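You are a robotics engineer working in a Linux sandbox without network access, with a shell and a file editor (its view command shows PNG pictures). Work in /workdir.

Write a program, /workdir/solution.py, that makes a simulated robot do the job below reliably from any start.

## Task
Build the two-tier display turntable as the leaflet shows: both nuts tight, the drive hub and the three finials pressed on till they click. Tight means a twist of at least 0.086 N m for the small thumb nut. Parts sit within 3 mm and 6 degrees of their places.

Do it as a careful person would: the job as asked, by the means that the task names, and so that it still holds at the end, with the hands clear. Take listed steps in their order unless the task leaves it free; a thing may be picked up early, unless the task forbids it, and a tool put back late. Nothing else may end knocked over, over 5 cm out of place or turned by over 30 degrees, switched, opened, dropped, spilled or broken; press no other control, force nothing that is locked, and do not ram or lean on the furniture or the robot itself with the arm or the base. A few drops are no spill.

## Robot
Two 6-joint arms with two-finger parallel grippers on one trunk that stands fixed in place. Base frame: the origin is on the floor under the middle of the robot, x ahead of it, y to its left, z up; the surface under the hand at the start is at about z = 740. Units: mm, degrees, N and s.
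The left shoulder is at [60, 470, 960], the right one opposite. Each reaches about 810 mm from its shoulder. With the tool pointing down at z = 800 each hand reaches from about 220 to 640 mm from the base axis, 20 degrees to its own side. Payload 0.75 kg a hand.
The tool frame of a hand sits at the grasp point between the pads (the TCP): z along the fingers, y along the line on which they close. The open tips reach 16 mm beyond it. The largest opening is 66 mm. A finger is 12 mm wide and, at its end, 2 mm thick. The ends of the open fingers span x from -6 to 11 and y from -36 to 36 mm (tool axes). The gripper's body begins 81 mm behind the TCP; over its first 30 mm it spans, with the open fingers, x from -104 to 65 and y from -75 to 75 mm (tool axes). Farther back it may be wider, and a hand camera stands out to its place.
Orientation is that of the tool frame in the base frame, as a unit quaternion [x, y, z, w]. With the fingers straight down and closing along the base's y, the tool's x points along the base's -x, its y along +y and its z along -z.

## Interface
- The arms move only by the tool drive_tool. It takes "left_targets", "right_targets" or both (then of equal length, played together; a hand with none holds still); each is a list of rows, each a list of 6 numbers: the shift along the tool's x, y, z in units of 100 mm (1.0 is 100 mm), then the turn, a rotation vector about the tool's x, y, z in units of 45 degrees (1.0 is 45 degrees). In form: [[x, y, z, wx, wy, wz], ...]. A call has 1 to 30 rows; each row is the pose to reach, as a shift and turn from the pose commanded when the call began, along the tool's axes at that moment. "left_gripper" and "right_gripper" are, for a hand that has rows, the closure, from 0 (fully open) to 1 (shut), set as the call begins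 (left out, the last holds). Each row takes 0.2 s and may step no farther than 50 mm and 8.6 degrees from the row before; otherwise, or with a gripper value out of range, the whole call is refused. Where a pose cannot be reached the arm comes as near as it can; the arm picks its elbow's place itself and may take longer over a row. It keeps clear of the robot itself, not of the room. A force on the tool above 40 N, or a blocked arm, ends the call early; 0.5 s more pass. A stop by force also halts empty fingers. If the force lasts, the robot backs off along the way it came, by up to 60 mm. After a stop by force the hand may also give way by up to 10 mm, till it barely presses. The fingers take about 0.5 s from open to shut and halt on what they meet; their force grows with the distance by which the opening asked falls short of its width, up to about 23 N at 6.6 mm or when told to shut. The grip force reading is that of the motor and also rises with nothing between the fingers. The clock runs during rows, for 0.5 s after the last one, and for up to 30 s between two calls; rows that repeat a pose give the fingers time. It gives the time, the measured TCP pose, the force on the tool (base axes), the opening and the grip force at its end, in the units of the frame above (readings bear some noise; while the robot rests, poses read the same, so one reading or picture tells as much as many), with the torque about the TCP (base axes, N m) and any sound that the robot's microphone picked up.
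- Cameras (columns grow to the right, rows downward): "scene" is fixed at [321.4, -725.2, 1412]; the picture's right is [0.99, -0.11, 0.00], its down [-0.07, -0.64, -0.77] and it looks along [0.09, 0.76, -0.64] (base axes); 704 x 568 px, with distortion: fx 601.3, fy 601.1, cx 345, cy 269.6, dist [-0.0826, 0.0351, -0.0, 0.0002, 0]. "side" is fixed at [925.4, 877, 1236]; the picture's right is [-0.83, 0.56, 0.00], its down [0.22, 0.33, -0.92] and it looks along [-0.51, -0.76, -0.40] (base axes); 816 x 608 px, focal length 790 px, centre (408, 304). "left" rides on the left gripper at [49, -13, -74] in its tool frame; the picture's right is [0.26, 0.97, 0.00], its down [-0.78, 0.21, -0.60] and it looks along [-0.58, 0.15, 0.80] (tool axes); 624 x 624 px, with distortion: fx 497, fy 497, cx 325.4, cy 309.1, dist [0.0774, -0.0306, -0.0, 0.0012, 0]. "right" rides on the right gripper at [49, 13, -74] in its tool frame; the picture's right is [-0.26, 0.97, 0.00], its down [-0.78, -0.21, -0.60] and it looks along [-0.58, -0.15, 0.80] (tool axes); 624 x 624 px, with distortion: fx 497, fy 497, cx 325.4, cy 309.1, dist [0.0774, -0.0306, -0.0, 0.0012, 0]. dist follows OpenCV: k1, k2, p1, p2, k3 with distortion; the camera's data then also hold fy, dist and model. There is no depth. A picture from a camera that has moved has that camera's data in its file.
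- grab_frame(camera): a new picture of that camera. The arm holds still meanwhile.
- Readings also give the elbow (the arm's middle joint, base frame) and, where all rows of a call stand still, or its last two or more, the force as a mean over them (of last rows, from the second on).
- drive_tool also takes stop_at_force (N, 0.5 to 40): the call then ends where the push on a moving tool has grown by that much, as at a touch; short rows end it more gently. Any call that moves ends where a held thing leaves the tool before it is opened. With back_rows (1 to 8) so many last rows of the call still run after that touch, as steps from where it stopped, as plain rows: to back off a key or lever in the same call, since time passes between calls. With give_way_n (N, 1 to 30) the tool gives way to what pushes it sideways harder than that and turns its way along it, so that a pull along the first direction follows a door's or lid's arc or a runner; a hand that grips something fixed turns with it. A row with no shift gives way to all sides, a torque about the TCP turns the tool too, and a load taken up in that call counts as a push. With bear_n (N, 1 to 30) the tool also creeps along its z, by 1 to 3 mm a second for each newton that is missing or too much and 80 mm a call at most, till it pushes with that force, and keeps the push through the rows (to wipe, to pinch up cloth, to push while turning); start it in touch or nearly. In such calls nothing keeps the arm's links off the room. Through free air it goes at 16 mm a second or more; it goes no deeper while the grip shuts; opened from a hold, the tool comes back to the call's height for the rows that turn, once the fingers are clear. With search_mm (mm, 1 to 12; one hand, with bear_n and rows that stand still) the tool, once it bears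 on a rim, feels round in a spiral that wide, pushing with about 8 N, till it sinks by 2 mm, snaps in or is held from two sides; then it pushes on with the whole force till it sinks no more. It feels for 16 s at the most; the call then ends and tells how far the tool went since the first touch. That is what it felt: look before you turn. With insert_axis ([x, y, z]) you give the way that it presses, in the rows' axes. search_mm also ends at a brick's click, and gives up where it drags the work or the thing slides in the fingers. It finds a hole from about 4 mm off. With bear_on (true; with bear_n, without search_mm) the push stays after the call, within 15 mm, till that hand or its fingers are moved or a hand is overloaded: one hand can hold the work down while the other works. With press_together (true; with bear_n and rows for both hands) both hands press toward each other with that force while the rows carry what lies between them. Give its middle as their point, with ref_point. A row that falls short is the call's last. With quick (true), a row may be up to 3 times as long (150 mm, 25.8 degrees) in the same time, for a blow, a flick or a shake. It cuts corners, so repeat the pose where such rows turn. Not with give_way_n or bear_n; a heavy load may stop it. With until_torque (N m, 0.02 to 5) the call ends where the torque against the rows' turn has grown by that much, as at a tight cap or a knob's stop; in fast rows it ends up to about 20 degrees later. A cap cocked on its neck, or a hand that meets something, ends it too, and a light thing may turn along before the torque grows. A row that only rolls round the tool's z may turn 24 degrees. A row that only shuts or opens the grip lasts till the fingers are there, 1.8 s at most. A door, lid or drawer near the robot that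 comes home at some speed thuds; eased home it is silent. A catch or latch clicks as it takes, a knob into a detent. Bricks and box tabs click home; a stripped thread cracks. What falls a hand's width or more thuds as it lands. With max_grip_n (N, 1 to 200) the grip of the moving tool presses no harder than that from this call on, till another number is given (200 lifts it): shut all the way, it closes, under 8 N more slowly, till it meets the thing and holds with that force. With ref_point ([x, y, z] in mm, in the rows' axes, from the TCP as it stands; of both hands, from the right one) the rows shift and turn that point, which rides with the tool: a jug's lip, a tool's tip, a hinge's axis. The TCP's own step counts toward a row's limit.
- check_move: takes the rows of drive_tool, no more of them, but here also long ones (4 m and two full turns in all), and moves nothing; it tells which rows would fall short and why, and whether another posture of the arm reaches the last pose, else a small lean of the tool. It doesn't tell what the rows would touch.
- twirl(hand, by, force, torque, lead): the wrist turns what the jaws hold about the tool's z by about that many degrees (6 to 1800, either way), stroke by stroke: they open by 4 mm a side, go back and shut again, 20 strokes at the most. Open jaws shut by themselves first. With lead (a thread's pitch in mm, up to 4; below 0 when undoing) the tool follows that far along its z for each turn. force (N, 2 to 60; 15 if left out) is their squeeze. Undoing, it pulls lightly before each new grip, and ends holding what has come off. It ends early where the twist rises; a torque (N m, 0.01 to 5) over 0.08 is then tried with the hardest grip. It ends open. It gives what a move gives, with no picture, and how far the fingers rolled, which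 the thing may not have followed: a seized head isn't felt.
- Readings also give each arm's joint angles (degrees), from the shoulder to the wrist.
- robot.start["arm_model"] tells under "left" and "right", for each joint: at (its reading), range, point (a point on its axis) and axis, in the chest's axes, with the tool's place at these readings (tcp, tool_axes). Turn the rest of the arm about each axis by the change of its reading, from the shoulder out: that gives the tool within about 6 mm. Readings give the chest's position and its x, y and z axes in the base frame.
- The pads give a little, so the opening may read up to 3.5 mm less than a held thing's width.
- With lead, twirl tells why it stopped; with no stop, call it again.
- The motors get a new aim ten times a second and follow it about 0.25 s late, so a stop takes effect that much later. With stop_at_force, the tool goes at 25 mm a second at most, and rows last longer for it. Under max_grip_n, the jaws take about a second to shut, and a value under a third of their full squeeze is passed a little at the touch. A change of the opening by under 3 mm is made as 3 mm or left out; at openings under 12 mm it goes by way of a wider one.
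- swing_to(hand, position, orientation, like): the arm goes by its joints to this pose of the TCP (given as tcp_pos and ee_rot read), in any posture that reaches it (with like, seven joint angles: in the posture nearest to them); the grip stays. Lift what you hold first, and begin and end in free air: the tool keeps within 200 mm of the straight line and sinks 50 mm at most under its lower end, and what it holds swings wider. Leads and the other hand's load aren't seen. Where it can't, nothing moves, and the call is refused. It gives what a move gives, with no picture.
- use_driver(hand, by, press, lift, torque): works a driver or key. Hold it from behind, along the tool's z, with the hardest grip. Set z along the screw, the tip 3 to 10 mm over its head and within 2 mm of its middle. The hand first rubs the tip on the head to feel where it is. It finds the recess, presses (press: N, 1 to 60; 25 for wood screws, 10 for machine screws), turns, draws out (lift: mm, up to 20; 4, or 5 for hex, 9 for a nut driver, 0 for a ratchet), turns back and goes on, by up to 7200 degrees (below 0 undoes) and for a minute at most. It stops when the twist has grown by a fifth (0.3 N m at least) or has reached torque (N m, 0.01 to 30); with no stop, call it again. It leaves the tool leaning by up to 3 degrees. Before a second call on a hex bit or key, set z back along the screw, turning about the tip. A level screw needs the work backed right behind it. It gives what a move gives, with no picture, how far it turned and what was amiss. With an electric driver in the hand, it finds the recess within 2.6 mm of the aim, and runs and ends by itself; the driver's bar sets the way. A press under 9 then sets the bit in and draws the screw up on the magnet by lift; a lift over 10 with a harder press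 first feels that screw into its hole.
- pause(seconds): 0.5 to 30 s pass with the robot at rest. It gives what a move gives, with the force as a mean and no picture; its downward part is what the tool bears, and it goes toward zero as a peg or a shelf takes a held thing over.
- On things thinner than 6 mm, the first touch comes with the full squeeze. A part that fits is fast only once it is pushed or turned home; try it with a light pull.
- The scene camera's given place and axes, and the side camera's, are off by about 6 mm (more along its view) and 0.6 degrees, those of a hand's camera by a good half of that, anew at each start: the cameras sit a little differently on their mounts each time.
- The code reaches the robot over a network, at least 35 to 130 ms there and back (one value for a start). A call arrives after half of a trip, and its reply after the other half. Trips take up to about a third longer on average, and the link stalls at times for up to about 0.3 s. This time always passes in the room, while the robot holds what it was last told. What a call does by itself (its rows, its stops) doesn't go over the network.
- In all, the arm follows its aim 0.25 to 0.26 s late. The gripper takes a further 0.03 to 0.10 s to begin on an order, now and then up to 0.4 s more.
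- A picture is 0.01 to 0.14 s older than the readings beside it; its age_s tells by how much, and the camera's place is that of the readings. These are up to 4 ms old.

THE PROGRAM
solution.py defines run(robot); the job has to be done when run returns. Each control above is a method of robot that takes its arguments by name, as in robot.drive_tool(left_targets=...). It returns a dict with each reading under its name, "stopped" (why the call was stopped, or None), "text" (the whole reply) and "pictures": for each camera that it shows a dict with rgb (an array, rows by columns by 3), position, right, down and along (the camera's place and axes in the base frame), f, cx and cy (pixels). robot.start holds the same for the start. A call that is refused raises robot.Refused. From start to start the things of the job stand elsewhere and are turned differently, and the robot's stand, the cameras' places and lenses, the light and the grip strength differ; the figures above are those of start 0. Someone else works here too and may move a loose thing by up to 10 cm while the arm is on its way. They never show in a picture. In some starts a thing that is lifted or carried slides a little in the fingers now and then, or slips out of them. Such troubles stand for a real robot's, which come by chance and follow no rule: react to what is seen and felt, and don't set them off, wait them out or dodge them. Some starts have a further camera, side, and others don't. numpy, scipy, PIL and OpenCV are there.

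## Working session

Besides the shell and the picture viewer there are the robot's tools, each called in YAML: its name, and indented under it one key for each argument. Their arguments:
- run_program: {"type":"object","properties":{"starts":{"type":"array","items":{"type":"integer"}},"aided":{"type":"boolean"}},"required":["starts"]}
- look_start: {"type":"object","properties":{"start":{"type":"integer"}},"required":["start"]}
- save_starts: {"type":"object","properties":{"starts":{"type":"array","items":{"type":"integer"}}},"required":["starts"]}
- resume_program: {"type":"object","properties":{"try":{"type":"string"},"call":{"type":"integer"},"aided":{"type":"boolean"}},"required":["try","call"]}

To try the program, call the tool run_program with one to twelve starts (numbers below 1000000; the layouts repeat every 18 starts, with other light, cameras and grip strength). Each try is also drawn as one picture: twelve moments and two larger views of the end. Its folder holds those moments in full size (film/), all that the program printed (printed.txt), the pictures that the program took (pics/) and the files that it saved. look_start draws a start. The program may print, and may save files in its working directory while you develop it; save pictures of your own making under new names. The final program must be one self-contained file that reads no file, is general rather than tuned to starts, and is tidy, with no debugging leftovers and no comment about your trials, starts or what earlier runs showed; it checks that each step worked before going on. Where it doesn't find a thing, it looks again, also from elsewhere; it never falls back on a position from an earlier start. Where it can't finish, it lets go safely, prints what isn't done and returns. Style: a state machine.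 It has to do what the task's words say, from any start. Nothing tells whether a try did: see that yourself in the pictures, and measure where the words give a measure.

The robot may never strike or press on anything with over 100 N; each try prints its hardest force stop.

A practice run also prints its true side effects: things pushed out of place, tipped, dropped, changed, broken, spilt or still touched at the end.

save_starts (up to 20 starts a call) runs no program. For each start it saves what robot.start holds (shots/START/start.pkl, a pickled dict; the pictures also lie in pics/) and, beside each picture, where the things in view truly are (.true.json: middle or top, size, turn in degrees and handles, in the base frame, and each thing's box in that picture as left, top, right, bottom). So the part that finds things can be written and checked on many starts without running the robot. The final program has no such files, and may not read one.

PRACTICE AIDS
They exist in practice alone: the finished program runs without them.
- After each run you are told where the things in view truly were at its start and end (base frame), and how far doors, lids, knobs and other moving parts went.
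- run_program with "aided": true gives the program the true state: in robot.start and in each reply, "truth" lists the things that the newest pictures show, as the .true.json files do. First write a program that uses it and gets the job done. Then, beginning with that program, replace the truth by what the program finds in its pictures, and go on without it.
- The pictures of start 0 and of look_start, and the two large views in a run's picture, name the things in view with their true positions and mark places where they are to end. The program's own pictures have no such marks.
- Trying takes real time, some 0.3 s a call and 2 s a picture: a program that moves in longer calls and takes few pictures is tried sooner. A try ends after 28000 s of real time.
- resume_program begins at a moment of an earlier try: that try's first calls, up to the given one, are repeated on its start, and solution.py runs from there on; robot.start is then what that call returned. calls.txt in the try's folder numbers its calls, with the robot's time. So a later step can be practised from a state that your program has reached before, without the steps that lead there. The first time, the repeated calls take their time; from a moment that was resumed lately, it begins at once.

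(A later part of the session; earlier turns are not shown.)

```bash
cd /workdir; cat src/m_job.py
```

```text
from l_work import *  # dev

# ---------------------------------------------------------------------------
# The job, as a state machine
# ---------------------------------------------------------------------------

PATIENCE, MOST_ROUNDS = 14, 120
TIGHT, NUT_GRIP = 0.09, np.array([0.8, 0.0, 13.5])
# For pressing a part: the height of a point on its axis, how far from that the finger tips stay, and their opening.
PRESSES = {HUB: (14.64, 0.0, 0), FINIAL: (10.0, 8.45, 6)}


class Job(Workplace):
    """Each state is a method that returns the next state, or None at the end."""

    def __init__(self, robot):
        super().__init__(robot)
        self.views, self.move, self.thing, self.hint = [], None, None, None
        self.rounds, self.fruitless, self.searched = 0, 0, False

    def survey(self):
        """Looks over the table, and finds where each camera sits from the fingers."""
        for arm in self.arms:
            self.park(arm)
        for arm in self.arms:
            views = list(self.sweep_table(arm))
            mounts = sorted((fit_fingers(arm, view) for view in views), key=lambda found: -found[1])
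            change = np.median([to_twist(mount @ inv(arm.listed_mount)) for mount, _ in mounts[:5]], axis=0)
            arm.mount = arm.finger_mount = to_pose(change) @ arm.listed_mount
            self.views += [arm.register(view) for view in views]
        return self.calibrate

    def calibrate(self):
        """Finds the errors of the arms from views of the base and the upper tier."""
        sightings = []
        for kind in (BASE, TIER):
            view, fit = find_large(self.views, kind)
            sightings.append((view, Thing(kind, fit.pose), fit))
        base, tier = landmarks = [thing for _, thing, _ in sightings]
        for arm in self.arms[::-1]:
            self.views += self.circle_landmarks(arm, landmarks)
        for reach in (90, 12):
            sightings = sight_landmarks(self.views, landmarks, reach)
            for arm in self.arms:
                arm.balance = mat_balance([sighting for sighting in sightings if sighting[0].arm is arm])
            adjust(self.arms, landmarks, sightings)
            for view in self.views:
                view.arm.register(view)
        base.slot = Slot(BASE, None, base.pose, 0)
        self.scene.things, self.scene.floor = [base, Thing(FENCE, base.pose), tier], base.pose[2, 3] - PLATE
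        return self.take_stock

    def take_stock(self):
        self.scene.scan(self.views, self.views, True)
        for view in self.views:
            self.scene.chart(view)
        self.views = []
        return self.choose

    def choose(self):
        """Takes up the first step of the leaflet that is not done."""
        checkpoint(self)  # dev
        self.move, self.rounds, self.fruitless = None, self.rounds + 1, self.fruitless + 1
        if self.fruitless > PATIENCE or self.rounds > MOST_ROUNDS:
            return self.finish
        if self.scene.missing() and not self.searched:
            return self.search
        for kind, *_ in STEPS:
            if kind in self.skip: continue  # dev
            self.thing = next((thing for thing in self.scene.all(kind) if thing.slot and not thing.fast), None)
            if self.thing:
                return self.screw if kind is NUT else self.press
            slots, loose = self.scene.open_slots(kind), self.scene.loose(kind)
            if slots and not loose:
                self.fruitless += PATIENCE // 2
                return self.search
            if slots:
                self.move = plan(self.scene, self.arms, loose, slots)
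                if self.move is None:
                    self.lose(loose[self.rounds % len(loose)])
                return self.approach if self.move else self.choose
        return self.finish
    skip = ()  # dev

    def lose(self, thing):
        """Takes a part as missing, to be looked for near where it last was."""
        log('LOSE', thing.kind.name, thing.centre.round())  # dev
        self.scene.forget(thing)
        self.hint, self.searched = thing.centre, False

    def search(self):
        """Looks for the missing parts."""
        for series in self.search_rounds(self.hint):
            views = []
            for view in series:
                views.append(view)
                self.scene.scan([view], views, False)
                self.scene.chart(view)
                if not self.scene.missing():
                    break
            if self.scene.missing() and views:
                self.scene.scan(views, views, True)
            if not self.scene.missing():
                break
        self.hint, self.searched = None, True
        return self.choose

    def approach(self):
        """Hovers over the part and comes down to it, looking whether it still lies as planned."""
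        move, arm, thing = self.move, self.move.arm, self.move.thing
        opening = widest_opening(self.scene.heights(thing), move.tool, move.grasp.width)
        self.travel(arm, move.tool @ shift(z=-HOVER), opening)
        along = move.tool[:3, 2]
        above = min(apply(move.tool, TIP) @ along - (apply(thing.pose, thing.kind.shape.corners) @ along).min() + 5, 24)
        for stops in ((HOVER - 10, above), ()):
            expected = thing.pose
            if not self.scene.relocate(arm.look(), thing):
                self.scene.phantoms.append(thing.centre)
                self.lose(thing)
                return self.withdraw
            distance, angle = thing.kind.miss(thing.pose, expected)
            if distance > 5 or angle > 8:
                return self.withdraw
            move.tool, move.origin.offset = thing.pose @ inv(expected) @ move.tool, thing.pose
            if stops or distance > 1.2:
                arm.approach(move.tool, TIP, along, stops or (above,), 1.2)
        return self.grip

    def grip(self):
        """Shuts the fingers on the part and draws it out of where it lies."""
        move, arm, thing = self.move, self.move.arm, self.move.thing
        along = move.tool[:3, 2]
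        if arm.creep(move.tool, TIP, along, 8) > 2.5:
            return self.drop_grasp
        log('grip at', np.round(arm.error(move.tool, TIP, along), 2))  # dev
        arm.jaws(0)
        log('gripped', arm.width, move.grasp.width)  # dev
        move.held = inv(arm.pose) @ thing.pose
        if not move.holding:
            return self.drop_grasp
        arm.payload = thing.kind.mass
        if thing.kind in SEATS and arm.creep(shift(z=14) @ arm.pose, move.point, UP, 3.5, 7.5) > 4:
            return self.drop_grasp
        arm.shift_by(25 * UP)
        return self.carry

    def drop_grasp(self):
        """Gives up a grasp that does not work, leaving the part where it lies."""
        log('DROP GRASP')  # dev
        self.move.blame()
        return self.withdraw

    def withdraw(self):
        """Opens the fingers and draws them back."""
        arm, move = self.active, self.move
        arm.payload = 0.0
        if move:
            move.held = None
            arm.relax()
            arm.jaws(widest_opening(self.scene.heights(move.thing), arm.pose, move.grasp.width))
        arm.shift_by(-arm.pose[:3, 2] * HOVER)
        return self.choose

    def carry(self):
        """Takes the held part to above its slot, or back where it came from if it won't go there."""
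        move, arm, thing = self.move, self.move.arm, self.move.thing
        heights = self.scene.heights(thing)
        move.goal = best_goal(arm, move, heights) if move.tries < 4 else None
        if move.goal is None and move.slot is not move.origin:
            log('PUT BACK', move.tries)  # dev
            move.slot, move.tries = move.origin, 0
            move.blame()
            return self.carry
        if move.goal is None:
            thing.pose = shift(*(move.slot.pose - arm.pose @ move.held)[:2, 3]) @ arm.pose @ move.held
            move.goal = shift(z=self.scene.floor - thing.bottom) @ thing.pose
            move.slot.offset = move.goal
        self.travel(arm, shift(z=move.slot.entry + 16) @ move.target, carried=move)
        return self.aim

    def aim(self):
        """Looks at the held part and its slot, and lines them up."""
        move, arm, thing = self.move, self.move.arm, self.move.thing
        for stops in ((11, 5), (2,)):
            view, expected = arm.look(), move.held
            fit = fit_held(view, thing.kind, view.tool @ expected)
            if not move.holding:
                return self.recover
            if fit.score > 0.3:
                move.held = inv(view.tool) @ thing.kind.nearest(fit.pose, view.tool @ expected)
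            log('held', round(fit.score, 2), to_twist(move.held @ inv(expected)))  # dev
            thing.pose = view.tool @ move.held
            self.scene.anchor(view, move.slot, thing)
            move.goal = thing.kind.nearest(move.slot.pose, move.goal)
            if thing.kind.miss(move.held, expected)[1] > 6:
                move.tries += 0.5
                return self.carry
            tolerance = 0.7 if stops == (2,) and move.slot.entry else 2.5
            arm.approach(self.dithered(), move.point, -UP, move.slot.entry + np.array(stops), tolerance)
        return self.insert

    def dithered(self):
        """The target of the move; after the second try, a little to one side of it."""
        return shift(*polar(0.9 * (self.move.tries >= 2), 130 * self.rounds + 180 * self.move.tries)) @ self.move.target

    def insert(self):
        """Lowers the part into its slot, and lifts it again where it is held up."""
        move, arm, kind = self.move, self.move.arm, self.move.thing.kind
        rest = 4.5 * (kind is NUT and move.slot.final)
        left = arm.creep(shift(z=rest - 0.8) @ self.dithered(), move.point, -UP, 3.5, 5 * move.slot.final) - 0.8 + rest
        log('inserted', np.round(arm.error(move.target, move.point, -UP), 2))  # dev
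        entered = left < move.slot.entry - 3 and move.tries >= 2
        if left < STANDS_PROUD.get(kind, 1.4) or entered or not move.slot.entry or move.tries >= 5:
            return self.release
        log('BLOCKED', round(left, 1))  # dev
        show(arm.look(), [(kind.shape, arm.pose @ move.held)], 'blocked')  # dev
        move.tries += 1
        arm.creep(shift(z=move.slot.entry + 2) @ move.target, move.point, UP, 4, 7.5)
        arm.step(shift(z=move.slot.entry + 16) @ move.target)
        return self.aim if move.tries < 4 else self.carry

    def release(self):
        move = self.move
        move.thing.pose = move.arm.pose @ move.held
        self.withdraw()
        return self.check

    def check(self):
        """Looks whether the part has stayed in its slot."""
        move, thing = self.move, self.move.thing
        large = thing.kind in (PLATTER, TIER)
        for view in self.views_of(thing, not large):
            if move.slot.final:
                self.scene.anchor(view, move.slot, thing)
                if self.scene.gauge(view, thing, move.slot) and self.scene.seat(thing, move.slot):
                    self.fruitless, thing.failed = 0, []
                    return self.choose
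            elif self.scene.relocate(view, thing):
                return self.choose
        log('NOT SEATED')  # dev
        if not self.scene.relocate(view, thing):
            self.lose(thing)
        return self.choose

    def views_of(self, thing, from_here):
        if from_here:
            yield self.active.look()
        yield from self.look_around(thing.centre, 130 + 1.2 * thing.kind.shape.radius, 2)

    def screw(self):
        """Runs a nut down its stud, stroke by stroke, until it is seated and withstands the twist."""
        nut, proofs = self.thing, 0
        arm, tool = stance(self.arms, nut.centre, NUT_GRIP, [-150], 24, self.scene.heights(nut))
        self.travel(arm, tool @ shift(z=-HOVER), 26)
        for stroke in range(18):
            view = arm.look()
            self.scene.anchor(view, nut.slot, nut)
            if not self.scene.gauge(view, nut, nut.slot) and not stroke:
                self.lose(nut)
                break
            height = max(nut.pose[2, 3] - nut.slot.pose[2, 3], 0)
            tool = shift(*(apply(nut.slot.pose, (height + 5.9) * UP) - apply(tool, NUT_GRIP))) @ tool
            if not stroke:
                arm.approach(tool, NUT_GRIP, tool[:3, 2], (HOVER - 10, 14), 1.2)
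            arm.settle(tool, NUT_GRIP, 0.9)
            arm.jaws(0)
            proofs = proofs + 1 if height < 1.5 and arm.twist(40, TIGHT) else 0
            log('stroke', stroke, round(height, 2), proofs, arm.width)  # dev
            arm.roll(150 if proofs < 2 else -60)
            arm.jaws(24)
            if proofs == 2:
                nut.fast, self.fruitless = True, 0
                break
            arm.roll(-150)
        return self.withdraw

    def press(self):
        """Presses a part home with the finger tips."""
        thing = self.thing
        height, reach, opening = PRESSES[thing.kind]
        tip = TIP + reach * UP
        arm, tool = stance(self.arms, apply(thing.pose, height * UP), tip, [-90, 90], opening, self.scene.heights(thing))
        self.travel(arm, shift(z=30) @ tool, opening)
        view = arm.look()
        self.scene.anchor(view, thing.slot, thing)
        self.scene.gauge(view, thing, thing.slot)
        tool = shift(*(apply(thing.pose, height * UP) - apply(tool, tip))) @ tool
        arm.approach(tool, tip, -UP, (20, 9, 3), 0.7)
        arm.creep(shift(z=-1.5) @ tool, tip, -UP, 3)
        if arm.press(tool, tip):
            thing.pose = shift(z=(thing.slot.pose - thing.pose)[2, 3]) @ thing.pose
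            thing.fast, self.fruitless = True, 0
        arm.relax()
        arm.shift_by(30 * UP)
        return self.choose

    def recover(self):
        """Goes on after a move was cut short or a part was lost."""
        arm, move = self.active, self.move
        log('RECOVER')  # dev
        self.fruitless += 1
        arm.relax()
        if move is None or move.held is None:
            return self.drop_grasp if move else self.withdraw
        arm.jaws(0)
        move.thing.pose = arm.pose @ move.held
        if not move.holding:
            self.lose(move.thing)
            return self.withdraw
        if norm((move.thing.pose - move.origin.pose)[:3, 3]) < 8 or self.fruitless > PATIENCE:
            return self.drop_grasp
        move.tries += 1
        arm.shift_by(15 * UP)
        return self.carry

    def finish(self):
        """Parks the arms and tells what is not done."""
        if self.active:
            self.park(self.active)
        for kind, *_ in STEPS:
            left = kind.count - sum(thing.fast for thing in self.scene.all(kind))
            if left:
                print(f'Not done: {left} of {kind.count} {kind.name} parts are not in place and fast.')
        return None


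def run(robot):
    job = Job(robot)
    state = job.survey
    while state:
        try:
            state = state()
        except Stopped:
            state = job.recover
```

```bash
cd /workdir; cat src/a_geom.py src/d_parts.py
```

```text
from copy import copy
from functools import lru_cache

import cv2
import numpy as np
from scipy.optimize import least_squares, linear_sum_assignment
from scipy.spatial import ConvexHull, KDTree
from scipy.spatial.transform import Rotation
from devlog import log, keep, trace, checkpoint, show  # dev

# ---------------------------------------------------------------------------
# Poses are 4 x 4 matrices. Lengths are in mm, angles in degrees.
# ---------------------------------------------------------------------------

UP = np.array([0.0, 0.0, 1.0])


def unit(v):
    v = np.asarray(v, float)
    return v / np.maximum(np.linalg.norm(v, axis=-1, keepdims=True), 1e-12)


def norm(v):
    return float(np.linalg.norm(v))


def wrap(angle, period=360.0):
    return (angle + period / 2) % period - period / 2


def heading(v):
    return float(np.degrees(np.arctan2(v[1], v[0])))


def angle_between(a, b):
    return float(np.degrees(np.arccos(np.clip(unit(a) @ unit(b), -1, 1))))


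def shift(x=0.0, y=0.0, z=0.0):
    pose = np.eye(4)
    pose[:3, 3] = x, y, z
    return pose


def turn(vector):
    """The pose that turns by a rotation vector."""
    pose = np.eye(4)
    pose[:3, :3] = cv2.Rodrigues(np.radians(np.array(vector, float)))[0]
    return pose


def axis_turn(i, angle):
    c, s = np.cos(np.radians(angle)), np.sin(np.radians(angle))
    j, k = (i + 1) % 3, (i + 2) % 3
    pose = np.zeros(np.shape(angle) + (4, 4))
    pose[..., j, j], pose[..., j, k], pose[..., k, j], pose[..., k, k] = c, -s, s, c
    pose[..., i, i] = pose[..., 3, 3] = 1
    return pose


def rx(angle):
    return axis_turn(0, angle)


def ry(angle):
    return axis_turn(1, angle)


def rz(angle):
    return axis_turn(2, angle)


def inv(pose):
    return np.linalg.inv(pose)


def apply(pose, points):
    return np.asarray(points, float) @ pose[:3, :3].T + pose[:3, 3]


def to_pose(twist):
    pose = turn(twist[3:6])
    pose[:3, 3] = twist[:3]
    return pose


def to_twist(pose):
    return np.concatenate([pose[..., :3, 3], Rotation.from_matrix(pose[..., :3, :3]).as_rotvec(degrees=True)], -1)


def placed(pose, position):
    """The same orientation at another position."""
    out = pose.copy()
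    out[:3, 3] = position
    return out


def flattened(pose):
    """A pose without its height and its tilt."""
    return shift(*pose[:2, 3]) @ rz(heading(pose[:, 0]))


def swing(a, b):
    """The least turn that takes direction a to direction b."""
    axis = np.cross(unit(a), unit(b))
    if norm(axis) < 1e-9:
        axis = np.cross(unit(a), [0.6, 0.8, 0.01])
    return turn(unit(axis) * angle_between(a, b))
from c_view import *  # dev

# ---------------------------------------------------------------------------
# The kit: the shape of each part, how it can lie, and how it can be held
# ---------------------------------------------------------------------------

TABLE_TOP = 740.0
PLATE = 11.5
MOTOR_AT, STUD_SPAN, STUD_TOP = -14.05, 28.85, 30.15
SOCKET_RADIUS, PILLAR_RADIUS = 68.1, 52.1
TOOL_DOWN = np.diag([-1.0, 1.0, -1.0, 1.0])
TIP = np.array([2.6, 0.0, 16.0])


def polar(r, angle):
    return r * np.cos(np.radians(angle)), r * np.sin(np.radians(angle))


def base_shape():
    s, outline = Shape(2.5), []
    for k in range(4):
        corner = rz(90 * k) @ shift(82.7, 82.7)
        s.circle(12.3, 0, corner, 0, 90)
        s.line(*apply(rz(90 * k), [(95, -82.7, 0), (95, 82.7, 0)]))
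        outline += [apply(corner, (*polar(12.3, a), 0))[:2] for a in (0, 30, 60, 90)]
    s.prism(outline, -PLATE, 0, edges=False)
    wall = [(0, 0), (0, 6.73), (4, 7.93), (4, 0), (1.2, 7.93)]
    for k in range(4):
        for i, (a, b) in enumerate([(12.4, 9.4), (9.4, 12.4)] * 2):
            at = rz(45 + 90 * k) @ shift(SOCKET_RADIUS) @ rz(90 * i)
            s.solid(apply(at, [(a + x, side * (b + x), z) for x, z in wall for side in (-1, 1)]), 'grey')
            for x, z in wall[:4]:
                s.line(*apply(at, [(a + x, -b - x, z), (a + x, b + x, z)]))
            s.line(*apply(at, [(a + 4, b + 4, 0), (a + 4, b + 4, 7.93)]))
    at, angles = shift(0, MOTOR_AT), np.linspace(-52.7, 232.7, 13)
    for a, b in zip(angles, angles[1:]):
        s.prism([polar(25.85, a), polar(30.9, a), polar(30.9, b), polar(25.85, b)], 0, 7.7, 'grey', at, False)
    for z in (0, 7.7):
        for r in (25.3, 30.9):
            s.circle(r, z, at, angles[0], angles[-1])
        for a in angles[[0, -1]]:
            s.line(*apply(at, [(*polar(25.3, a), z), (*polar(30.9, a), z)]))
    for side in (-1, 1):
        s.lathe([(3.4, 0), (3.4, 18.64)], None, at @ shift(side * STUD_SPAN), [1])
        s.lathe([(2.03, 18.64), (2.03, 28.4), (1.0, STUD_TOP)], None, at @ shift(side * STUD_SPAN), [2])
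    return s


def fence_shape():
    s = Shape()
    s.box(-108, 108, -108, 108, -PLATE, 0)
    return s


def motor_shape():
    s = Shape(2)
    s.lathe([(24.67, 0), (24.67, 18.74)], 'green')
    s.lathe([(19.7, 18.74), (19.7, 18.94)], rims=[1])
    ear = [(21, -8.7), (32.45, -5), (33.6, -2.5), (33.6, 2.5), (32.45, 5), (21, 8.7)]
    for at in (rz(0), rz(180)):
        s.circle(2.24, 19, at @ shift(STUD_SPAN))
        s.prism(ear, 18.2, 19, None, at, False)
        for a, b in zip(ear, ear[1:]):
            s.line(*apply(at, [(*a, 19), (*b, 19)]))
    s.lathe([(4.56, 18.74), (4.56, 23.3)], None, shift(0, -MOTOR_AT))
    s.lathe([(3.03, 23.3), (3.03, 34.1), (2.3, 34.9)], None, shift(0, -MOTOR_AT), [1])
    s.box(-13.57, 13.57, -29.7, -21.5, 0.3, 18.4)
    s.box(-11.8, 11.8, -40.15, -29.7, 3.4, 17.7)
    for side in (-1, 1):
        s.box(side * 3.2, side * 8, -47.1, -40.15, 10.1, 10.9)
    return s


def nut_shape():
    s = Shape(1.0)
    s.lathe([(7.55, 0), (7.55, 11.8)], 'brass')
    for z in (0, 11.8):
        s.circle(2.33, z)
    return s


def hub_shape():
    s = Shape(1.2)
    s.lathe([(14.04, 0), (14.04, 9.35)], 'red')
    s.lathe([(5, 9.35), (5, 13.6), (4, 14.64)], 'red', rims=[0, 2])
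    s.circle(3.2, 0)
    for k in range(3):
        rib = [(-3, 9.35), (3, 9.35), (3, 11.3), (0.86, 14.63), (-0.86, 14.63), (-3, 11.3)]
        s.prism(rib, 3, 13.8, 'red', rz(120 * k + 90) @ rx(90))
    return s


def fork_shape(block, slot, top, colour):
    """Two slotted walls that take a roller's axle, which lies along x."""
    s = Shape(1.5)
    if block:
        s.box(-12, 12, -9, 9, 0, block, colour)
    for x in (-12, 6):
        s.box(x, x + 6, -9, 9, block, slot, colour)
        for side in (-1, 1):
            prong = np.array([(2.8, slot), (9, slot), (9, top), (4.8, top), (2.8, top - 2)]) * [side, 1]
            s.prism(prong, x, x + 6, colour, rz(90) @ rx(90))
    return s


def roller_shape(s, at=np.eye(4)):
    s.lathe([(10.9, -5), (12, -3.9), (12, 3.9), (10.9, 5)], 'orange', at, [0, 3])
    s.lathe([(8.85, -5.1), (8.85, 5.1)], None, at)
    s.lathe([(2.5, -11.6), (2.5, 11.6)], None, at)
    return s


def platter_shape():
    s = Shape(2.5)
    s.lathe([(90, 0), (90, 6)], 'grey')
    s.lathe([(15, 6), (15, 25.2)], 'grey')
    s.lathe([(16, -7), (16, 0)], 'grey', rims=[0])
    for k in range(3):
        at = rz(120 * k) @ shift(PILLAR_RADIUS)
        s.lathe([(8.94, 6), (8.94, 19.5)], 'grey', at, [1])
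        s.circle(5, 19.5, at)
    return s


def pillar_shape(s):
    s.lathe([(4.5, 0), (4.5, 13.4)], rims=[0])
    s.lathe([(8, 13.4), (8, 63.2)], rims=[0])
    s.lathe([(8, 63.2), (8, 63.4)], 'grey', rims=[1])
    s.lathe([(3.95, 63.4), (3.95, 74.4), (2.5, 77.7)], 'grey', rims=[0, 2])
    return s


def holder_shape():
    s = Shape(1.5)
    s.lathe([(12.4, 0), (12.4, 13)])
    return s


def cradle_shape():
    return fork_shape(0, 10.85, 18.4, None)


def tier_shape():
    s = Shape(2.5)
    s.lathe([(66, 0), (66, 4.9)], 'grey')
    s.lathe([(16, 4.9), (16, 19.7)], 'grey')
    for k in range(3):
        s.circle(4.35, 4.9, rz(120 * k) @ shift(PILLAR_RADIUS))
    return s


def finial_shape():
    s = Shape(1.0)
    s.lathe([(8.96, 0), (8.96, 10)], 'brass', rims=[0])
    s.ball(8.96, 10, 'brass')
    s.circle(4, 0)
    return s


def finger_solids(width):
    blade = [(8.38, 0.0, 15.76), (-1.37, -0.14, 15.41), (8.19, 1.56, 16.32), (-1.37, 1.5, 15.61),
             (14.46, 15.62, -15.27), (-21.68, 5.58, -40.1), (-22, 22, -40), (21, 5, -40), (19, 26, -40)]
    root = [(x, y, z) for x, z in ((20, -36), (27.5, -43), (29, -52), (20, -66), (-22, -66), (-24, -40))
            for y in (4, 28)]
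    return [(np.array(solid) + [0, width / 2, 0]) * [1, side, 1] for side in (-1, 1) for solid in (blade, root)]


@lru_cache(maxsize=None)
def finger_shape(width):
    s = Shape()
    for k, solid in enumerate(finger_solids(width)):
        s.solid(solid, 'black')
        for a, b in ((0, 1), (1, 5), (2, 4)) if k % 2 == 0 else ():
            s.line(solid[a], solid[b])
    return s.close()


@lru_cache(maxsize=None)
def hand_points(width):
    """Points on the finger tips, on the rest of the fingers, and on the gripper's body and cameras."""
    rings = []
    for s in (0, 0.05, 0.11, 0.18, 0.26, 0.36, 0.48, 0.62, 0.8, 1.0, 1.25):
        blade = finger_solids(width)[2]
        ring = blade[[0, 2, 3, 1]] * (1 - s) + blade[[7, 8, 6, 5]] * s
        ring[1, 1] += 4 * min(s, max(1 - s, 0))
        ring = np.concatenate([np.linspace(ring[i - 1], ring[i], 2 + int(4 * s), False) for i in range(4)])
        rings.append(np.r_[ring, ring * [1, -1, 1]])
    body = [(x, y, z) for x in (-30, -10, 10, 30) for y in np.arange(-75, 76, 15) for z in (-81, -111)]
    body += [(x, y, z) for x in (-104, -88, -72, -55) for y in (-25, -8, 8, 25) for z in (-81, -130)]
    body += [(x, y, z) for x, z in ((44, -72), (55, -70), (66, -81), (66, -105)) for y in (-21, -7, 7, 21)]
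    return np.concatenate(rings[:5]), np.concatenate(rings[5:]), np.array(body, float)


class Grasp:
    """The tool's pose in a part's frame, and the part's width between the fingers."""

    def __init__(self, centre, closing, pitch, depth, width, cost, tip):
        self.pose = shift(*centre) @ rz(closing) @ ry(pitch) @ TOOL_DOWN @ shift(*(depth * UP - tip))
        self.width, self.cost = width, cost

    def clears(self, shape):
        tips, fingers, body = (apply(self.pose, points) for points in hand_points(round(self.width + 2)))
        return shape.clearance(np.r_[tips, fingers]).min() > 0.3 and shape.clearance(body).min() > 6


def grasps(centre, closings, depths, width, steepest=180, tip=TIP):
    pitches = [p for p in (*range(-45, 46, 5), *range(60, 301, 15)) if abs(wrap(p)) <= steepest]
    return [Grasp(centre, closing, pitch, depth, width, cost, tip)
            for closing in closings for pitch in pitches for cost, depth in enumerate(depths)]


class Kind:
    """One kind of part. period is the turn about z that leaves it the same (0: any); flip is another such turn."""

    def __init__(self, name, shape, colour, period, rests=(), holds=(), flip=None, count=1, mass=0.02):
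        self.name, self.shape, self.colour, self.period = name, shape.close(), colour, period
        self.count, self.mass, self.skin = count, mass, np.r_[shape.corners, shape.edges[::3, :3]]
        self.grasps = [grasp for grasp in holds if grasp.clears(shape)]
        self.rests = [shift(z=-apply(r, shape.corners)[:, 2].min()) @ r for r in (np.eye(4), *rests)]
        self.flips = [np.eye(4)] + ([] if flip is None else [flip])
        self.symmetries = np.array([f @ rz(a) for f in self.flips for a in np.arange(0, 360, period or 15)])

    def nearest(self, pose, other):
        """Of the poses that look the same as pose, the one that is turned least from other."""
        options = []
        for flip in self.flips:
            m = (inv(pose @ flip) @ other)[:2, :2]
            angle = heading((m[0, 0] + m[1, 1], m[1, 0] - m[0, 1]))
            options.append(pose @ flip @ rz(angle - wrap(angle, self.period) if self.period else angle))
        return max(options, key=lambda option: (option[:3, :3] * other[:3, :3]).sum())

    def miss(self, pose, goal):
        """How far a pose is from a goal, in mm and in degrees."""
        pose, centre = self.nearest(pose, goal), self.shape.centre
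        return norm(apply(pose, centre) - apply(goal, centre)), norm(to_twist(inv(goal) @ pose)[3:])


BASE = Kind('base', base_shape(), None, 360)
FENCE = Kind('fence', fence_shape(), None, 90)
CRADLE = Kind('cradle', cradle_shape(), None, 180)
HOLDER = Kind('holder', holder_shape(), None, 0)
MOTOR = Kind('motor', motor_shape(), 'green', 360, [rx(-162), ry(80), ry(-80), rx(-90)],
             grasps((0, 0, 14), (52, -52, 128, -128), (4, 2), 49.3), mass=0.09)
NUT = Kind('nut', nut_shape(), 'brass', 0, [ry(90)], grasps((0, 0, 5.9), [0], (2.5, 1), 15.1, tip=TIP * [0.3, 1, 1]),
           flip=shift(z=11.8) @ rx(180), count=2)
HUB = Kind('hub', hub_shape(), 'red', 120, [rx(180), ry(90)],
           grasps((0, 0, 5), range(0, 120, 15), (2.5, 1), 28.1))
BRACKET = Kind('bracket', fork_shape(15.8, 27.4, 35, 'blue'), 'blue', 180, [rx(90), ry(90), rx(180)],
               grasps((0, 0, 18), [90], (5, 2), 24) + grasps((0, 0, 14), [0], (3, 0), 18), count=4)
ROLLER = Kind('roller', roller_shape(Shape()), 'orange', 0, [ry(90), ry(38.5)], grasps((0, 0, 0), [0], (5, 3), 24),
              flip=rx(180), count=4)
PLATTER = Kind('platter', platter_shape(), 'grey', 120, [],
               grasps((0, 0, 14), range(0, 120, 15), (5, 2), 30, 45), mass=0.2)
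PILLAR = Kind('pillar', pillar_shape(Shape()), 'grey', 0, [ry(90)], grasps((0, 0, 50), [0], (5,), 16), count=3)
TIER = Kind('tier', tier_shape(), 'grey', 120, [], grasps((0, 0, 11), range(0, 120, 15), (3.5, 1), 32, 45), mass=0.09)
FINIAL = Kind('finial', finial_shape(), 'brass', 0, [ry(90)], grasps((0, 0, 6), [0], (3, 1), 17.9), count=3)
ROLLER.rests, PILLAR.rests = ROLLER.rests[1:], PILLAR.rests[1:]
IN_CRADLE = shift(z=13.35) @ ry(90)
CRADLED = Kind('cradled', roller_shape(cradle_shape(), IN_CRADLE), 'orange', 180)
STANDING = Kind('standing', pillar_shape(holder_shape()), 'grey', 0)
SEATS = {ROLLER: (CRADLE, IN_CRADLE), PILLAR: (HOLDER, np.eye(4))}
SEATED = {CRADLED: ROLLER, STANDING: PILLAR}

# The leaflet's steps: a kind of part, the kind that it goes on, its places there, and how high above them it enters.
STEPS = [(MOTOR, BASE, [shift(0, MOTOR_AT, 0.5)], 11.5),
         (NUT, BASE, [shift(side * STUD_SPAN, MOTOR_AT, 19.5) for side in (-1, 1)], 10.7),
         (HUB, MOTOR, [shift(0, -MOTOR_AT, 25.4)], 9.5),
         (BRACKET, BASE, [rz(45 + 90 * k) @ shift(SOCKET_RADIUS) for k in range(4)], 8.0),
         (ROLLER, BRACKET, [shift(z=29.9) @ ry(90)], 7.6),
         (PLATTER, HUB, [shift(z=16.0)], 5.6),
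         (PILLAR, PLATTER, [rz(120 * k) @ shift(PILLAR_RADIUS, 0, 6) for k in range(3)], 13.5),
         (TIER, PLATTER, [shift(z=69.4)], 14.3),
         (FINIAL, TIER, [rz(120 * k) @ shift(PILLAR_RADIUS, 0, 4.9) for k in range(3)], 9.4)]

# How high above its place a part may rest until it is screwed or pressed home.
STANDS_PROUD = {NUT: 7.5, HUB: 4.0, FINIAL: 4.0}
```

```bash
cd /workdir; cat src/f_arm.py src/g_world.py
```

```text
from e_chain import *  # dev

# ---------------------------------------------------------------------------
# Driving one arm. Each joint trails its aim by a sag and by a slack from friction.
# ---------------------------------------------------------------------------

FULL_OPENING = 66.0
JOINT_STIFFNESS = np.array([43.0, 265.0, 227.0, 10.0, 37.0, 10.0])
DEAD_BAND = np.array([0.02, 0.03, 0.04, 0.04, 0.04, 0.1])
LEARNING = np.array([0.6, 0.4, 0.35, 0.35, 0.35, 0.3])


class Stopped(Exception):
    """The robot ended a move early."""


class Arm(Chain):
    """An arm with its calibration. Poses are true ones, joint angles are as the robot reads them."""

    def __init__(self, robot, side):
        super().__init__(side)
        self.robot, self.side = robot, side
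        along, right = unit([-0.577, -0.1525 * self.sign, 0.8025]), unit([-0.1525 * self.sign, 0.577, 0])
        self.listed_mount = shift(48.7, 13 * self.sign, -73.3)
        self.listed_mount[:3, :3] = np.c_[right, np.cross(along, right), along]
        self.finger_mount = self.mount = self.listed_mount
        self.offsets, self.drift, self.footing = np.zeros(6), np.zeros(3), np.eye(4)
        self.bias, self.way = np.zeros((2, 6)), np.zeros(6)
        self.payload, self.heard, self.balance = 0.0, '', np.ones(3)
        self.note(robot.start)
        self.aim = self.q

    @property
    def pose(self):
        return self.tool(self.q)

    def excess(self, q):
        """How far the true joint angles lie from the read ones: fixed offsets, and a drift of the tool."""
        q = np.clip(q, JOINT_LOW - 3, JOINT_HIGH + 3)
        return self.offsets + 100 * (self.inverse(shift(*self.drift / 100) @ self.forward(q)) - q)

    def tool(self, q):
        return self.footing @ self.forward(q + self.excess(q))

    def joints(self, poses):
        q = true = self.inverse(inv(self.footing) @ poses)
        for _ in range(8 if true.ndim == 1 else 3):
            q = true - self.excess(q)
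        return q

    def room(self, poses):
        """How many degrees the joints stay inside their limits at these poses."""
        q = self.joints(poses)
        return np.minimum(q - JOINT_LOW, JOINT_HIGH - q).min(-1)

    def note(self, reply):
        """Takes the readings from a reply, merging the rounded joint angles with the rounded pose."""
        q = np.delete(np.array(reply[self.side + '_joint angles'], float), 2)
        model = self.forward(q)
        rotation = Rotation.from_quat(reply[self.side + '_ee_rot']) * Rotation.from_matrix(model[:3, :3].T)
        miss = np.r_[reply[self.side + '_tcp_pos'] - model[:3, 3], rotation.as_rotvec(degrees=True), np.zeros(6)]
        weights = 1 / np.repeat([0.15, 0.08, 0.05, 0.05], 3)
        rows = np.r_[self.jacobian(q), np.eye(6)] * weights[:, None]
        self.q = q + np.linalg.lstsq(rows, miss * weights, rcond=None)[0]
        self.width = float(reply[self.side + '_grip_width'])
        self.reply = reply
        self.heard += ' '.join(line for line in reply['text'].lower().splitlines() if line.startswith('heard'))

    def view(self, picture):
        view = View(picture)
        view.q = self.inverse(view.given @ inv(self.listed_mount))
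        view.arm, view.width = self, self.width
        return self.register(view)

    def register(self, view):
        """Places one of this arm's views by the present calibration."""
        view.tool = self.tool(view.q)
        view.pose = view.tool @ self.mount
        view.blockers = [(finger_shape(round(view.width)), view.tool)]
        view.balance, view.maps = np.float32(self.balance), {}
        return view

    def look(self):
        picture = self.robot.grab_frame(camera=self.side)['pictures'][self.side]
        view = self.view(picture)
        keep(view, picture)  # dev
        return view

    def lag(self, q, way):
        """By how much the joints stand beyond their aims after moving that way (0: midway in their slack)."""
        weight = self.load(q)[1]
        sag = np.array([0, 0.21 * weight, 0.25, 0, 0.15, 0]) + self.deflection(q, self.payload * 9.81)
        slack = np.array([0.16, 0.5 + 0.087 * abs(weight), 0.3, 0.15, 0.3, 0.17])
        return sag + self.bias.mean(0) - way * (slack + (self.bias[0] - self.bias[1]) / 2)

    def deflection(self, q, force, point=TIP):
        """How far the joints give under a downward force at a point of the tool."""
        jacobian = self.jacobian(q)
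        lever = self.forward(q)[:3, :3] @ point
        sink = -(jacobian[2] + np.radians(np.cross(jacobian[3:].T, lever))[:, 2])
        return np.degrees(np.degrees(sink) * force / 1000 / JOINT_STIFFNESS)

    def take(self, reply, aim):
        self.note(reply)
        self.aim = aim
        trace(self)  # dev
        if reply['stopped']:
            self.aim = self.q
            raise Stopped(reply['stopped'])

    def send(self, aims, opening=None, **options):
        """Drives through joint aims, one a row. The tool strays from them by a millimetre or two."""
        rows = []
        for aim in aims:
            last = rows[-1] if rows else self.aim
            step = to_twist(inv(self.forward(last)) @ self.forward(aim))
            count = int(max(norm(step[:3]) / 47, norm(step[3:]) / 8.2, abs(aim[5] - last[5]) / 8.2)) + 1
            rows += list(np.linspace(last, aim, count + 1)[1:])
        if opening is not None:
            options[self.side + '_gripper'] = float(np.clip(1 - opening / FULL_OPENING, 0, 1))
        for first in range(0, len(rows), 30):
            origin, part = inv(self.forward(self.aim)), rows[first:first + 30]
            targets = [(to_twist(origin @ self.forward(aim)) / np.repeat([100, 45], 3)).tolist() for aim in part]
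            self.take(self.robot.drive_tool(**{self.side + '_targets': targets}, **options), part[-1])

    def set_aim(self, aim):
        """Gives the joints a nearby aim, which they then have exactly."""
        pose = self.forward(aim)
        try:
            self.take(self.robot.swing_to(hand=self.side, position=pose[:3, 3].tolist(),
                                          orientation=Rotation.from_matrix(pose[:3, :3]).as_quat().tolist(),
                                          like=np.insert(aim, 2, 0).tolist()), aim)
        except self.robot.Refused:
            self.send([aim])

    def reach(self, pose):
        return np.clip(self.joints(pose), JOINT_LOW - 1, JOINT_HIGH + 1)

    def step(self, pose, free=True, push=0.0):
        """A short and exact move, with a downward push. In free air it also shows how the joints lag."""
        q = self.reach(pose)
        way = np.sign(q - self.q) * (np.abs(q - self.q) > DEAD_BAND)
        if way[1] * self.way[1] < 0 and not push:
            self.set_aim(self.q - self.lag(self.q, 0.7 * way))
        self.set_aim(q - self.lag(q, np.where(way != 0, way, 0.5 * self.way)) + self.deflection(q, push))
        self.way = np.where(way != 0, way, self.way)
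        if free:
            miss = np.clip(self.q - q, -0.6, 0.6) * (way != 0)
            self.bias += LEARNING * miss * np.where([way < 0, way > 0], 1, 0.3)

    def follow(self, path, opening=None):
        """Drives through joint angles, one a row, taking up the slack."""
        aims, last = [], self.q
        for q in path:
            way = np.sign(q - last) * (np.abs(q - last) > DEAD_BAND / np.sqrt(len(path)))
            aims.append(q - self.lag(q, way))
            self.way, last = np.where(way != 0, way, self.way), q
        self.send(aims + aims[-1:] * 2, opening)

    def sweep(self, corners, opening=None, speed=1.0):
        """Goes through joint angles at an even pace, starting and ending gently."""
        corners = np.array([self.q, *corners])
        dense = np.concatenate([np.linspace(a, b, 8, False) for a, b in zip(corners, corners[1:])] + [corners[-1:]])
        poses = [self.forward(q) for q in dense]
        steps = [to_twist(inv(a) @ b) for a, b in zip(poses, poses[1:])]
        gone = np.cumsum([0] + [max(norm(s[:3]) / 42, norm(s[3:]) / 7.5, 1e-6) for s in steps])
        k = np.arange(int(gone[-1] / speed) + 3)
        pace = np.cumsum(np.minimum(1, np.minimum(0.5 * (k + 1), 0.12 * 2.5**k[::-1].clip(0, 9))))
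        marks = pace / pace[-1] * gone[-1]
        self.follow(np.array([np.interp(marks, gone, column) for column in dense.T]).T, opening)

    def shift_by(self, offset):
        """Moves the tool in a straight line, with care over the first stretch."""
        start = self.pose
        for share in (0.3, 1.0):
            self.step(shift(*(share * offset)) @ start, share == 1)

    def error(self, target, point, along):
        """How far a point of the tool has yet to go along a line, and by how much it is beside it."""
        offset = apply(target, point) - apply(self.pose, point)
        return float(offset @ along), norm(offset - along * (offset @ along))

    def approach(self, target, point, along, stops, tolerance):
        """Steps along the line to a target, halting so far from it, and then onto that line if it is beside it."""
        for ahead in stops:
            self.step(shift(*(-ahead * along)) @ target)
            log('   step', round(ahead, 1), np.round(self.error(target, point, along), 2))  # dev
        for _ in range(4):
            ahead, beside = self.error(target, point, along)
            if beside < tolerance:
                break
            self.step(shift(*(-max(ahead, stops[-1]) * along)) @ target)
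            log('   again', np.round(self.error(target, point, along), 2))  # dev

    def settle(self, target, point, tolerance):
        """Steps until a point of the tool is at its target."""
        for _ in range(5):
            if norm(apply(target, point) - apply(self.pose, point)) < tolerance:
                break
            self.step(target)

    def creep(self, target, point, along, stride, force=0.0):
        """Goes along a line in short steps, pushing up to that hard where it is held up; tells what is left."""
        push = 0.0
        for _ in range(16):
            ahead = self.error(target, point, along)[0]
            if ahead < 0.7 or push > force:
                break
            length = min(stride, ahead)
            self.step(shift(*((length - ahead) * along)) @ target, False, -push * along[2])
            moved = ahead - self.error(target, point, along)[0]
            log('   creep', push, np.round(self.error(target, point, along), 2))  # dev
            push = push + 2.5 if moved < 0.3 * length else max(push - 2.5, 0)
        return self.error(target, point, along)[0]

    def press(self, target, point):
        """Presses a point of the tool straight down, harder and harder; tells whether something snapped."""
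        self.heard = ''
        for push in np.arange(6, 45, 3.5):
            q = self.reach(shift(z=self.error(target, point, -UP)[0] - 0.5) @ target)
            give = self.deflection(q, push)
            self.way = np.clip(2 * give, -1, 1)
            self.set_aim(q - self.lag(q, self.way) + give)
            force = self.reply[self.side + '_contact_force']
            log('   press', push, np.round(self.error(target, point, -UP), 2), force, (self.q - q).round(1))  # dev
            if self.heard or force[2] > 31 or norm(force) > 35:
                break
        return 'snap' in self.heard or 'click' in self.heard

    def roll(self, angle):
        """Turns the last joint alone to an angle, counted clockwise about the tool's z."""
        try:
            self.set_aim(np.r_[(self.q - self.lag(self.q, 0))[:5], angle * self.sign])
        except Stopped:
            self.relax()

    def twist(self, angle, torque):
        """Turns the last joint slowly by an angle; tells whether the torque against it reached that much."""
        try:
            self.relax()
            self.send([self.aim + [0, 0, 0, 0, 0, angle * self.sign]], until_torque=torque)
        except Stopped as stop:
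            self.relax()
            return 'torque' in str(stop)
        return False

    def jaws(self, opening):
        self.send([self.aim] * 4, opening)

    def relax(self):
        """Takes the push off without moving."""
        self.set_aim(self.q - self.lag(self.q, 0))
from f_arm import *  # dev

# ---------------------------------------------------------------------------
# What stands where, as a list of things and as a map of heights
# ---------------------------------------------------------------------------

MAP_CORNER, MAP_SIZE = np.array([-100, -900]), np.array([1100, 1800])
STAND_FRONT, STAND_TOP, STRAY_HEIGHT = 200, 912.0, 36.0


class Slot:
    """A place for a part, fixed to a parent thing (or None: on the mat); final ones belong to the build."""

    def __init__(self, kind, parent, offset, entry, final=True):
        self.kind, self.parent, self.offset, self.entry, self.final = kind, parent, offset, entry, final

    @property
    def pose(self):
        return self.offset if self.parent is None else self.parent.pose @ self.offset


class Thing:
    """A part or a fixture at a pose, with the slot in which it sits and those that it offers."""

    def __init__(self, kind, pose):
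        self.kind, self.pose, self.slot, self.mapped = kind, pose, None, None
        self.slots = [Slot(part, self, offset, entry) for part, parent, offsets, entry in STEPS
                      if parent is kind for offset in offsets]
        self.failed, self.fast = [], False

    def failures(self, arms):
        """For each arm and grasp, a cost for like grasps that have failed."""
        holds = np.array([grasp.pose for grasp in self.kind.grasps])
        costs = np.zeros((len(arms), len(holds)))
        for side, hold in self.failed:
            costs[[arm.side for arm in arms].index(side)] += 1 + 4 * (np.abs(holds - hold)[:, :3, :3].max((1, 2)) < 0.2)
        return costs

    def rests_on(self, other):
        return self is other or bool(self.slot and self.slot.parent and self.slot.parent.rests_on(other))

    @property
    def centre(self):
        return apply(self.pose, self.kind.shape.centre)

    @property
    def bottom(self):
        return apply(self.pose, self.kind.shape.corners)[:, 2].min()

    @property
    def body(self):
        return self.kind.shape, self.pose

    def relief(self):
        """The map cells around the thing, and its height over each."""
        if self.mapped is None or self.mapped[0] is not self.pose:
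            corners = apply(self.pose, self.kind.shape.corners)[:, :2] - MAP_CORNER
            low, high = (np.clip(c, 0, MAP_SIZE).astype(int) for c in (corners.min(0), corners.max(0) + 2))
            x, y = np.mgrid[low[0]:high[0], low[1]:high[1]] + MAP_CORNER[:, None, None]
            eye = self.centre + 2e4 * UP
            rays = unit(np.c_[x.ravel(), y.ravel(), np.full(x.size, self.centre[2])] - eye)
            distance = self.kind.shape.cast(apply(inv(self.pose), eye), rays @ self.pose[:3, :3])[0]
            heights = np.maximum(eye[2] + distance * rays[:, 2], 0).reshape(x.shape)
            self.mapped = self.pose, np.s_[low[0]:high[0], low[1]:high[1]], heights
        return self.mapped[1:]


class Heights:
    """The height of the scene over each square millimetre, also with all things grown sideways."""

    def __init__(self, things, floor, hollow=None):
        self.map = np.full(MAP_SIZE, floor, np.float32)
        if hollow is not None and hollow.bottom < floor:
            centre = (hollow.centre[:2] - MAP_CORNER).astype(int)
            cv2.circle(self.map, centre[::-1].tolist(), 50, float(hollow.bottom), -1)
        self.map[:STAND_FRONT - MAP_CORNER[0]] = STAND_TOP
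        for thing in things:
            cells, heights = thing.relief()
            self.map[cells] = np.maximum(self.map[cells], heights)
        self.grown, self.floor = {0: self.map}, floor
        self.lowest_view = floor + (70 if things else 125)

    def under(self, points, margin=0):
        if margin not in self.grown:
            disc = cv2.getStructuringElement(cv2.MORPH_ELLIPSE if margin < 9 else cv2.MORPH_RECT,
                                             (2 * margin + 1,) * 2)
            self.grown[margin] = cv2.dilate(self.map, disc)
        cell = np.clip(points[..., :2] - MAP_CORNER + 0.5, 0, MAP_SIZE - 1).astype(int)
        return self.grown[margin][cell[..., 0], cell[..., 1]]

    def gap(self, poses, points, margin):
        """For each pose, how far the lowest of some points stays above the grown scene."""
        points = points @ poses[..., :3, :3].swapaxes(-1, -2) + poses[..., None, :3, 3]
        return (points[..., 2] - self.under(points, margin)).min(-1)

    def hand_gap(self, poses, opening, spare=0):
        tips, fingers, body = hand_points(round(opening))
        return np.minimum.reduce([self.gap(poses, tips, 1 + spare), self.gap(poses, fingers, 3 + spare) - 1,
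                                  self.gap(poses, body, 8 + spare) - 4])


def route(arm, goal, heights, opening, load=None):
    """Joint angles that lead to a pose over everything in the way; load are points of a held part."""
    start, end = np.clip(arm.q, JOINT_LOW, JOINT_HIGH), arm.joints(goal)

    def raised(q, height):
        pose = arm.tool(q)
        pose[2, 3] = max(pose[2, 3], height)
        inward = unit((arm.shoulder - pose[:3, 3]) * [1, 1, 0])
        for _ in range(40):
            if arm.joints(pose)[2] >= JOINT_LOW[2]:
                break
            pose[:3, 3] += 2 * inward
        return np.clip(arm.joints(pose), JOINT_LOW, JOINT_HIGH)

    def gaps(qs):
        poses = arm.tool(qs)
        lowest_parts = TIP[None] if load is None else load
        depth = (poses[:, 2, :3] @ lowest_parts.T).min(1) + poses[:, 2, 3] - heights.floor
        return np.minimum.reduce([heights.hand_gap(poses, opening, 12), heights.gap(poses, lowest_parts, 13),
                                  depth - STRAY_HEIGHT + 10])

    lowest = min(arm.pose[2, 3], goal[2, 3])
    for height in np.arange(lowest, 1100, 12):
        corners = [raised(start, height), raised(end, height)]
        if gaps(np.linspace(*corners, 50)).min() > 14:
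            break
    return corners + [end]


def viewpoints(arm, target, distance, heights):
    """The reachable tool poses from which the camera looks at a point from that far."""
    poses = np.array([rz(a) @ ry(b) @ TOOL_DOWN for a in range(0, 360, 15) for b in range(-40, 41, 8)])
    poses[:, :3, 3] = target - poses[:, :3, :3] @ apply(arm.mount, distance * UP)
    poses = poses[(arm.room(poses) > 4) & (poses[:, 2, 3] > heights.lowest_view)]
    sight = apply(arm.mount, np.outer(np.linspace(0, 0.7 * distance, 12), UP))
    clear = (heights.hand_gap(poses, FULL_OPENING, 12) > 14) & (heights.gap(poses, sight, 13) > 10)
    return poses[clear]


def slant(arm, poses):
    """The angle between the camera's axis and the vertical."""
    return np.degrees(np.arccos(np.clip(-poses[..., 2, :3] @ arm.mount[:3, 2], -1, 1)))
```

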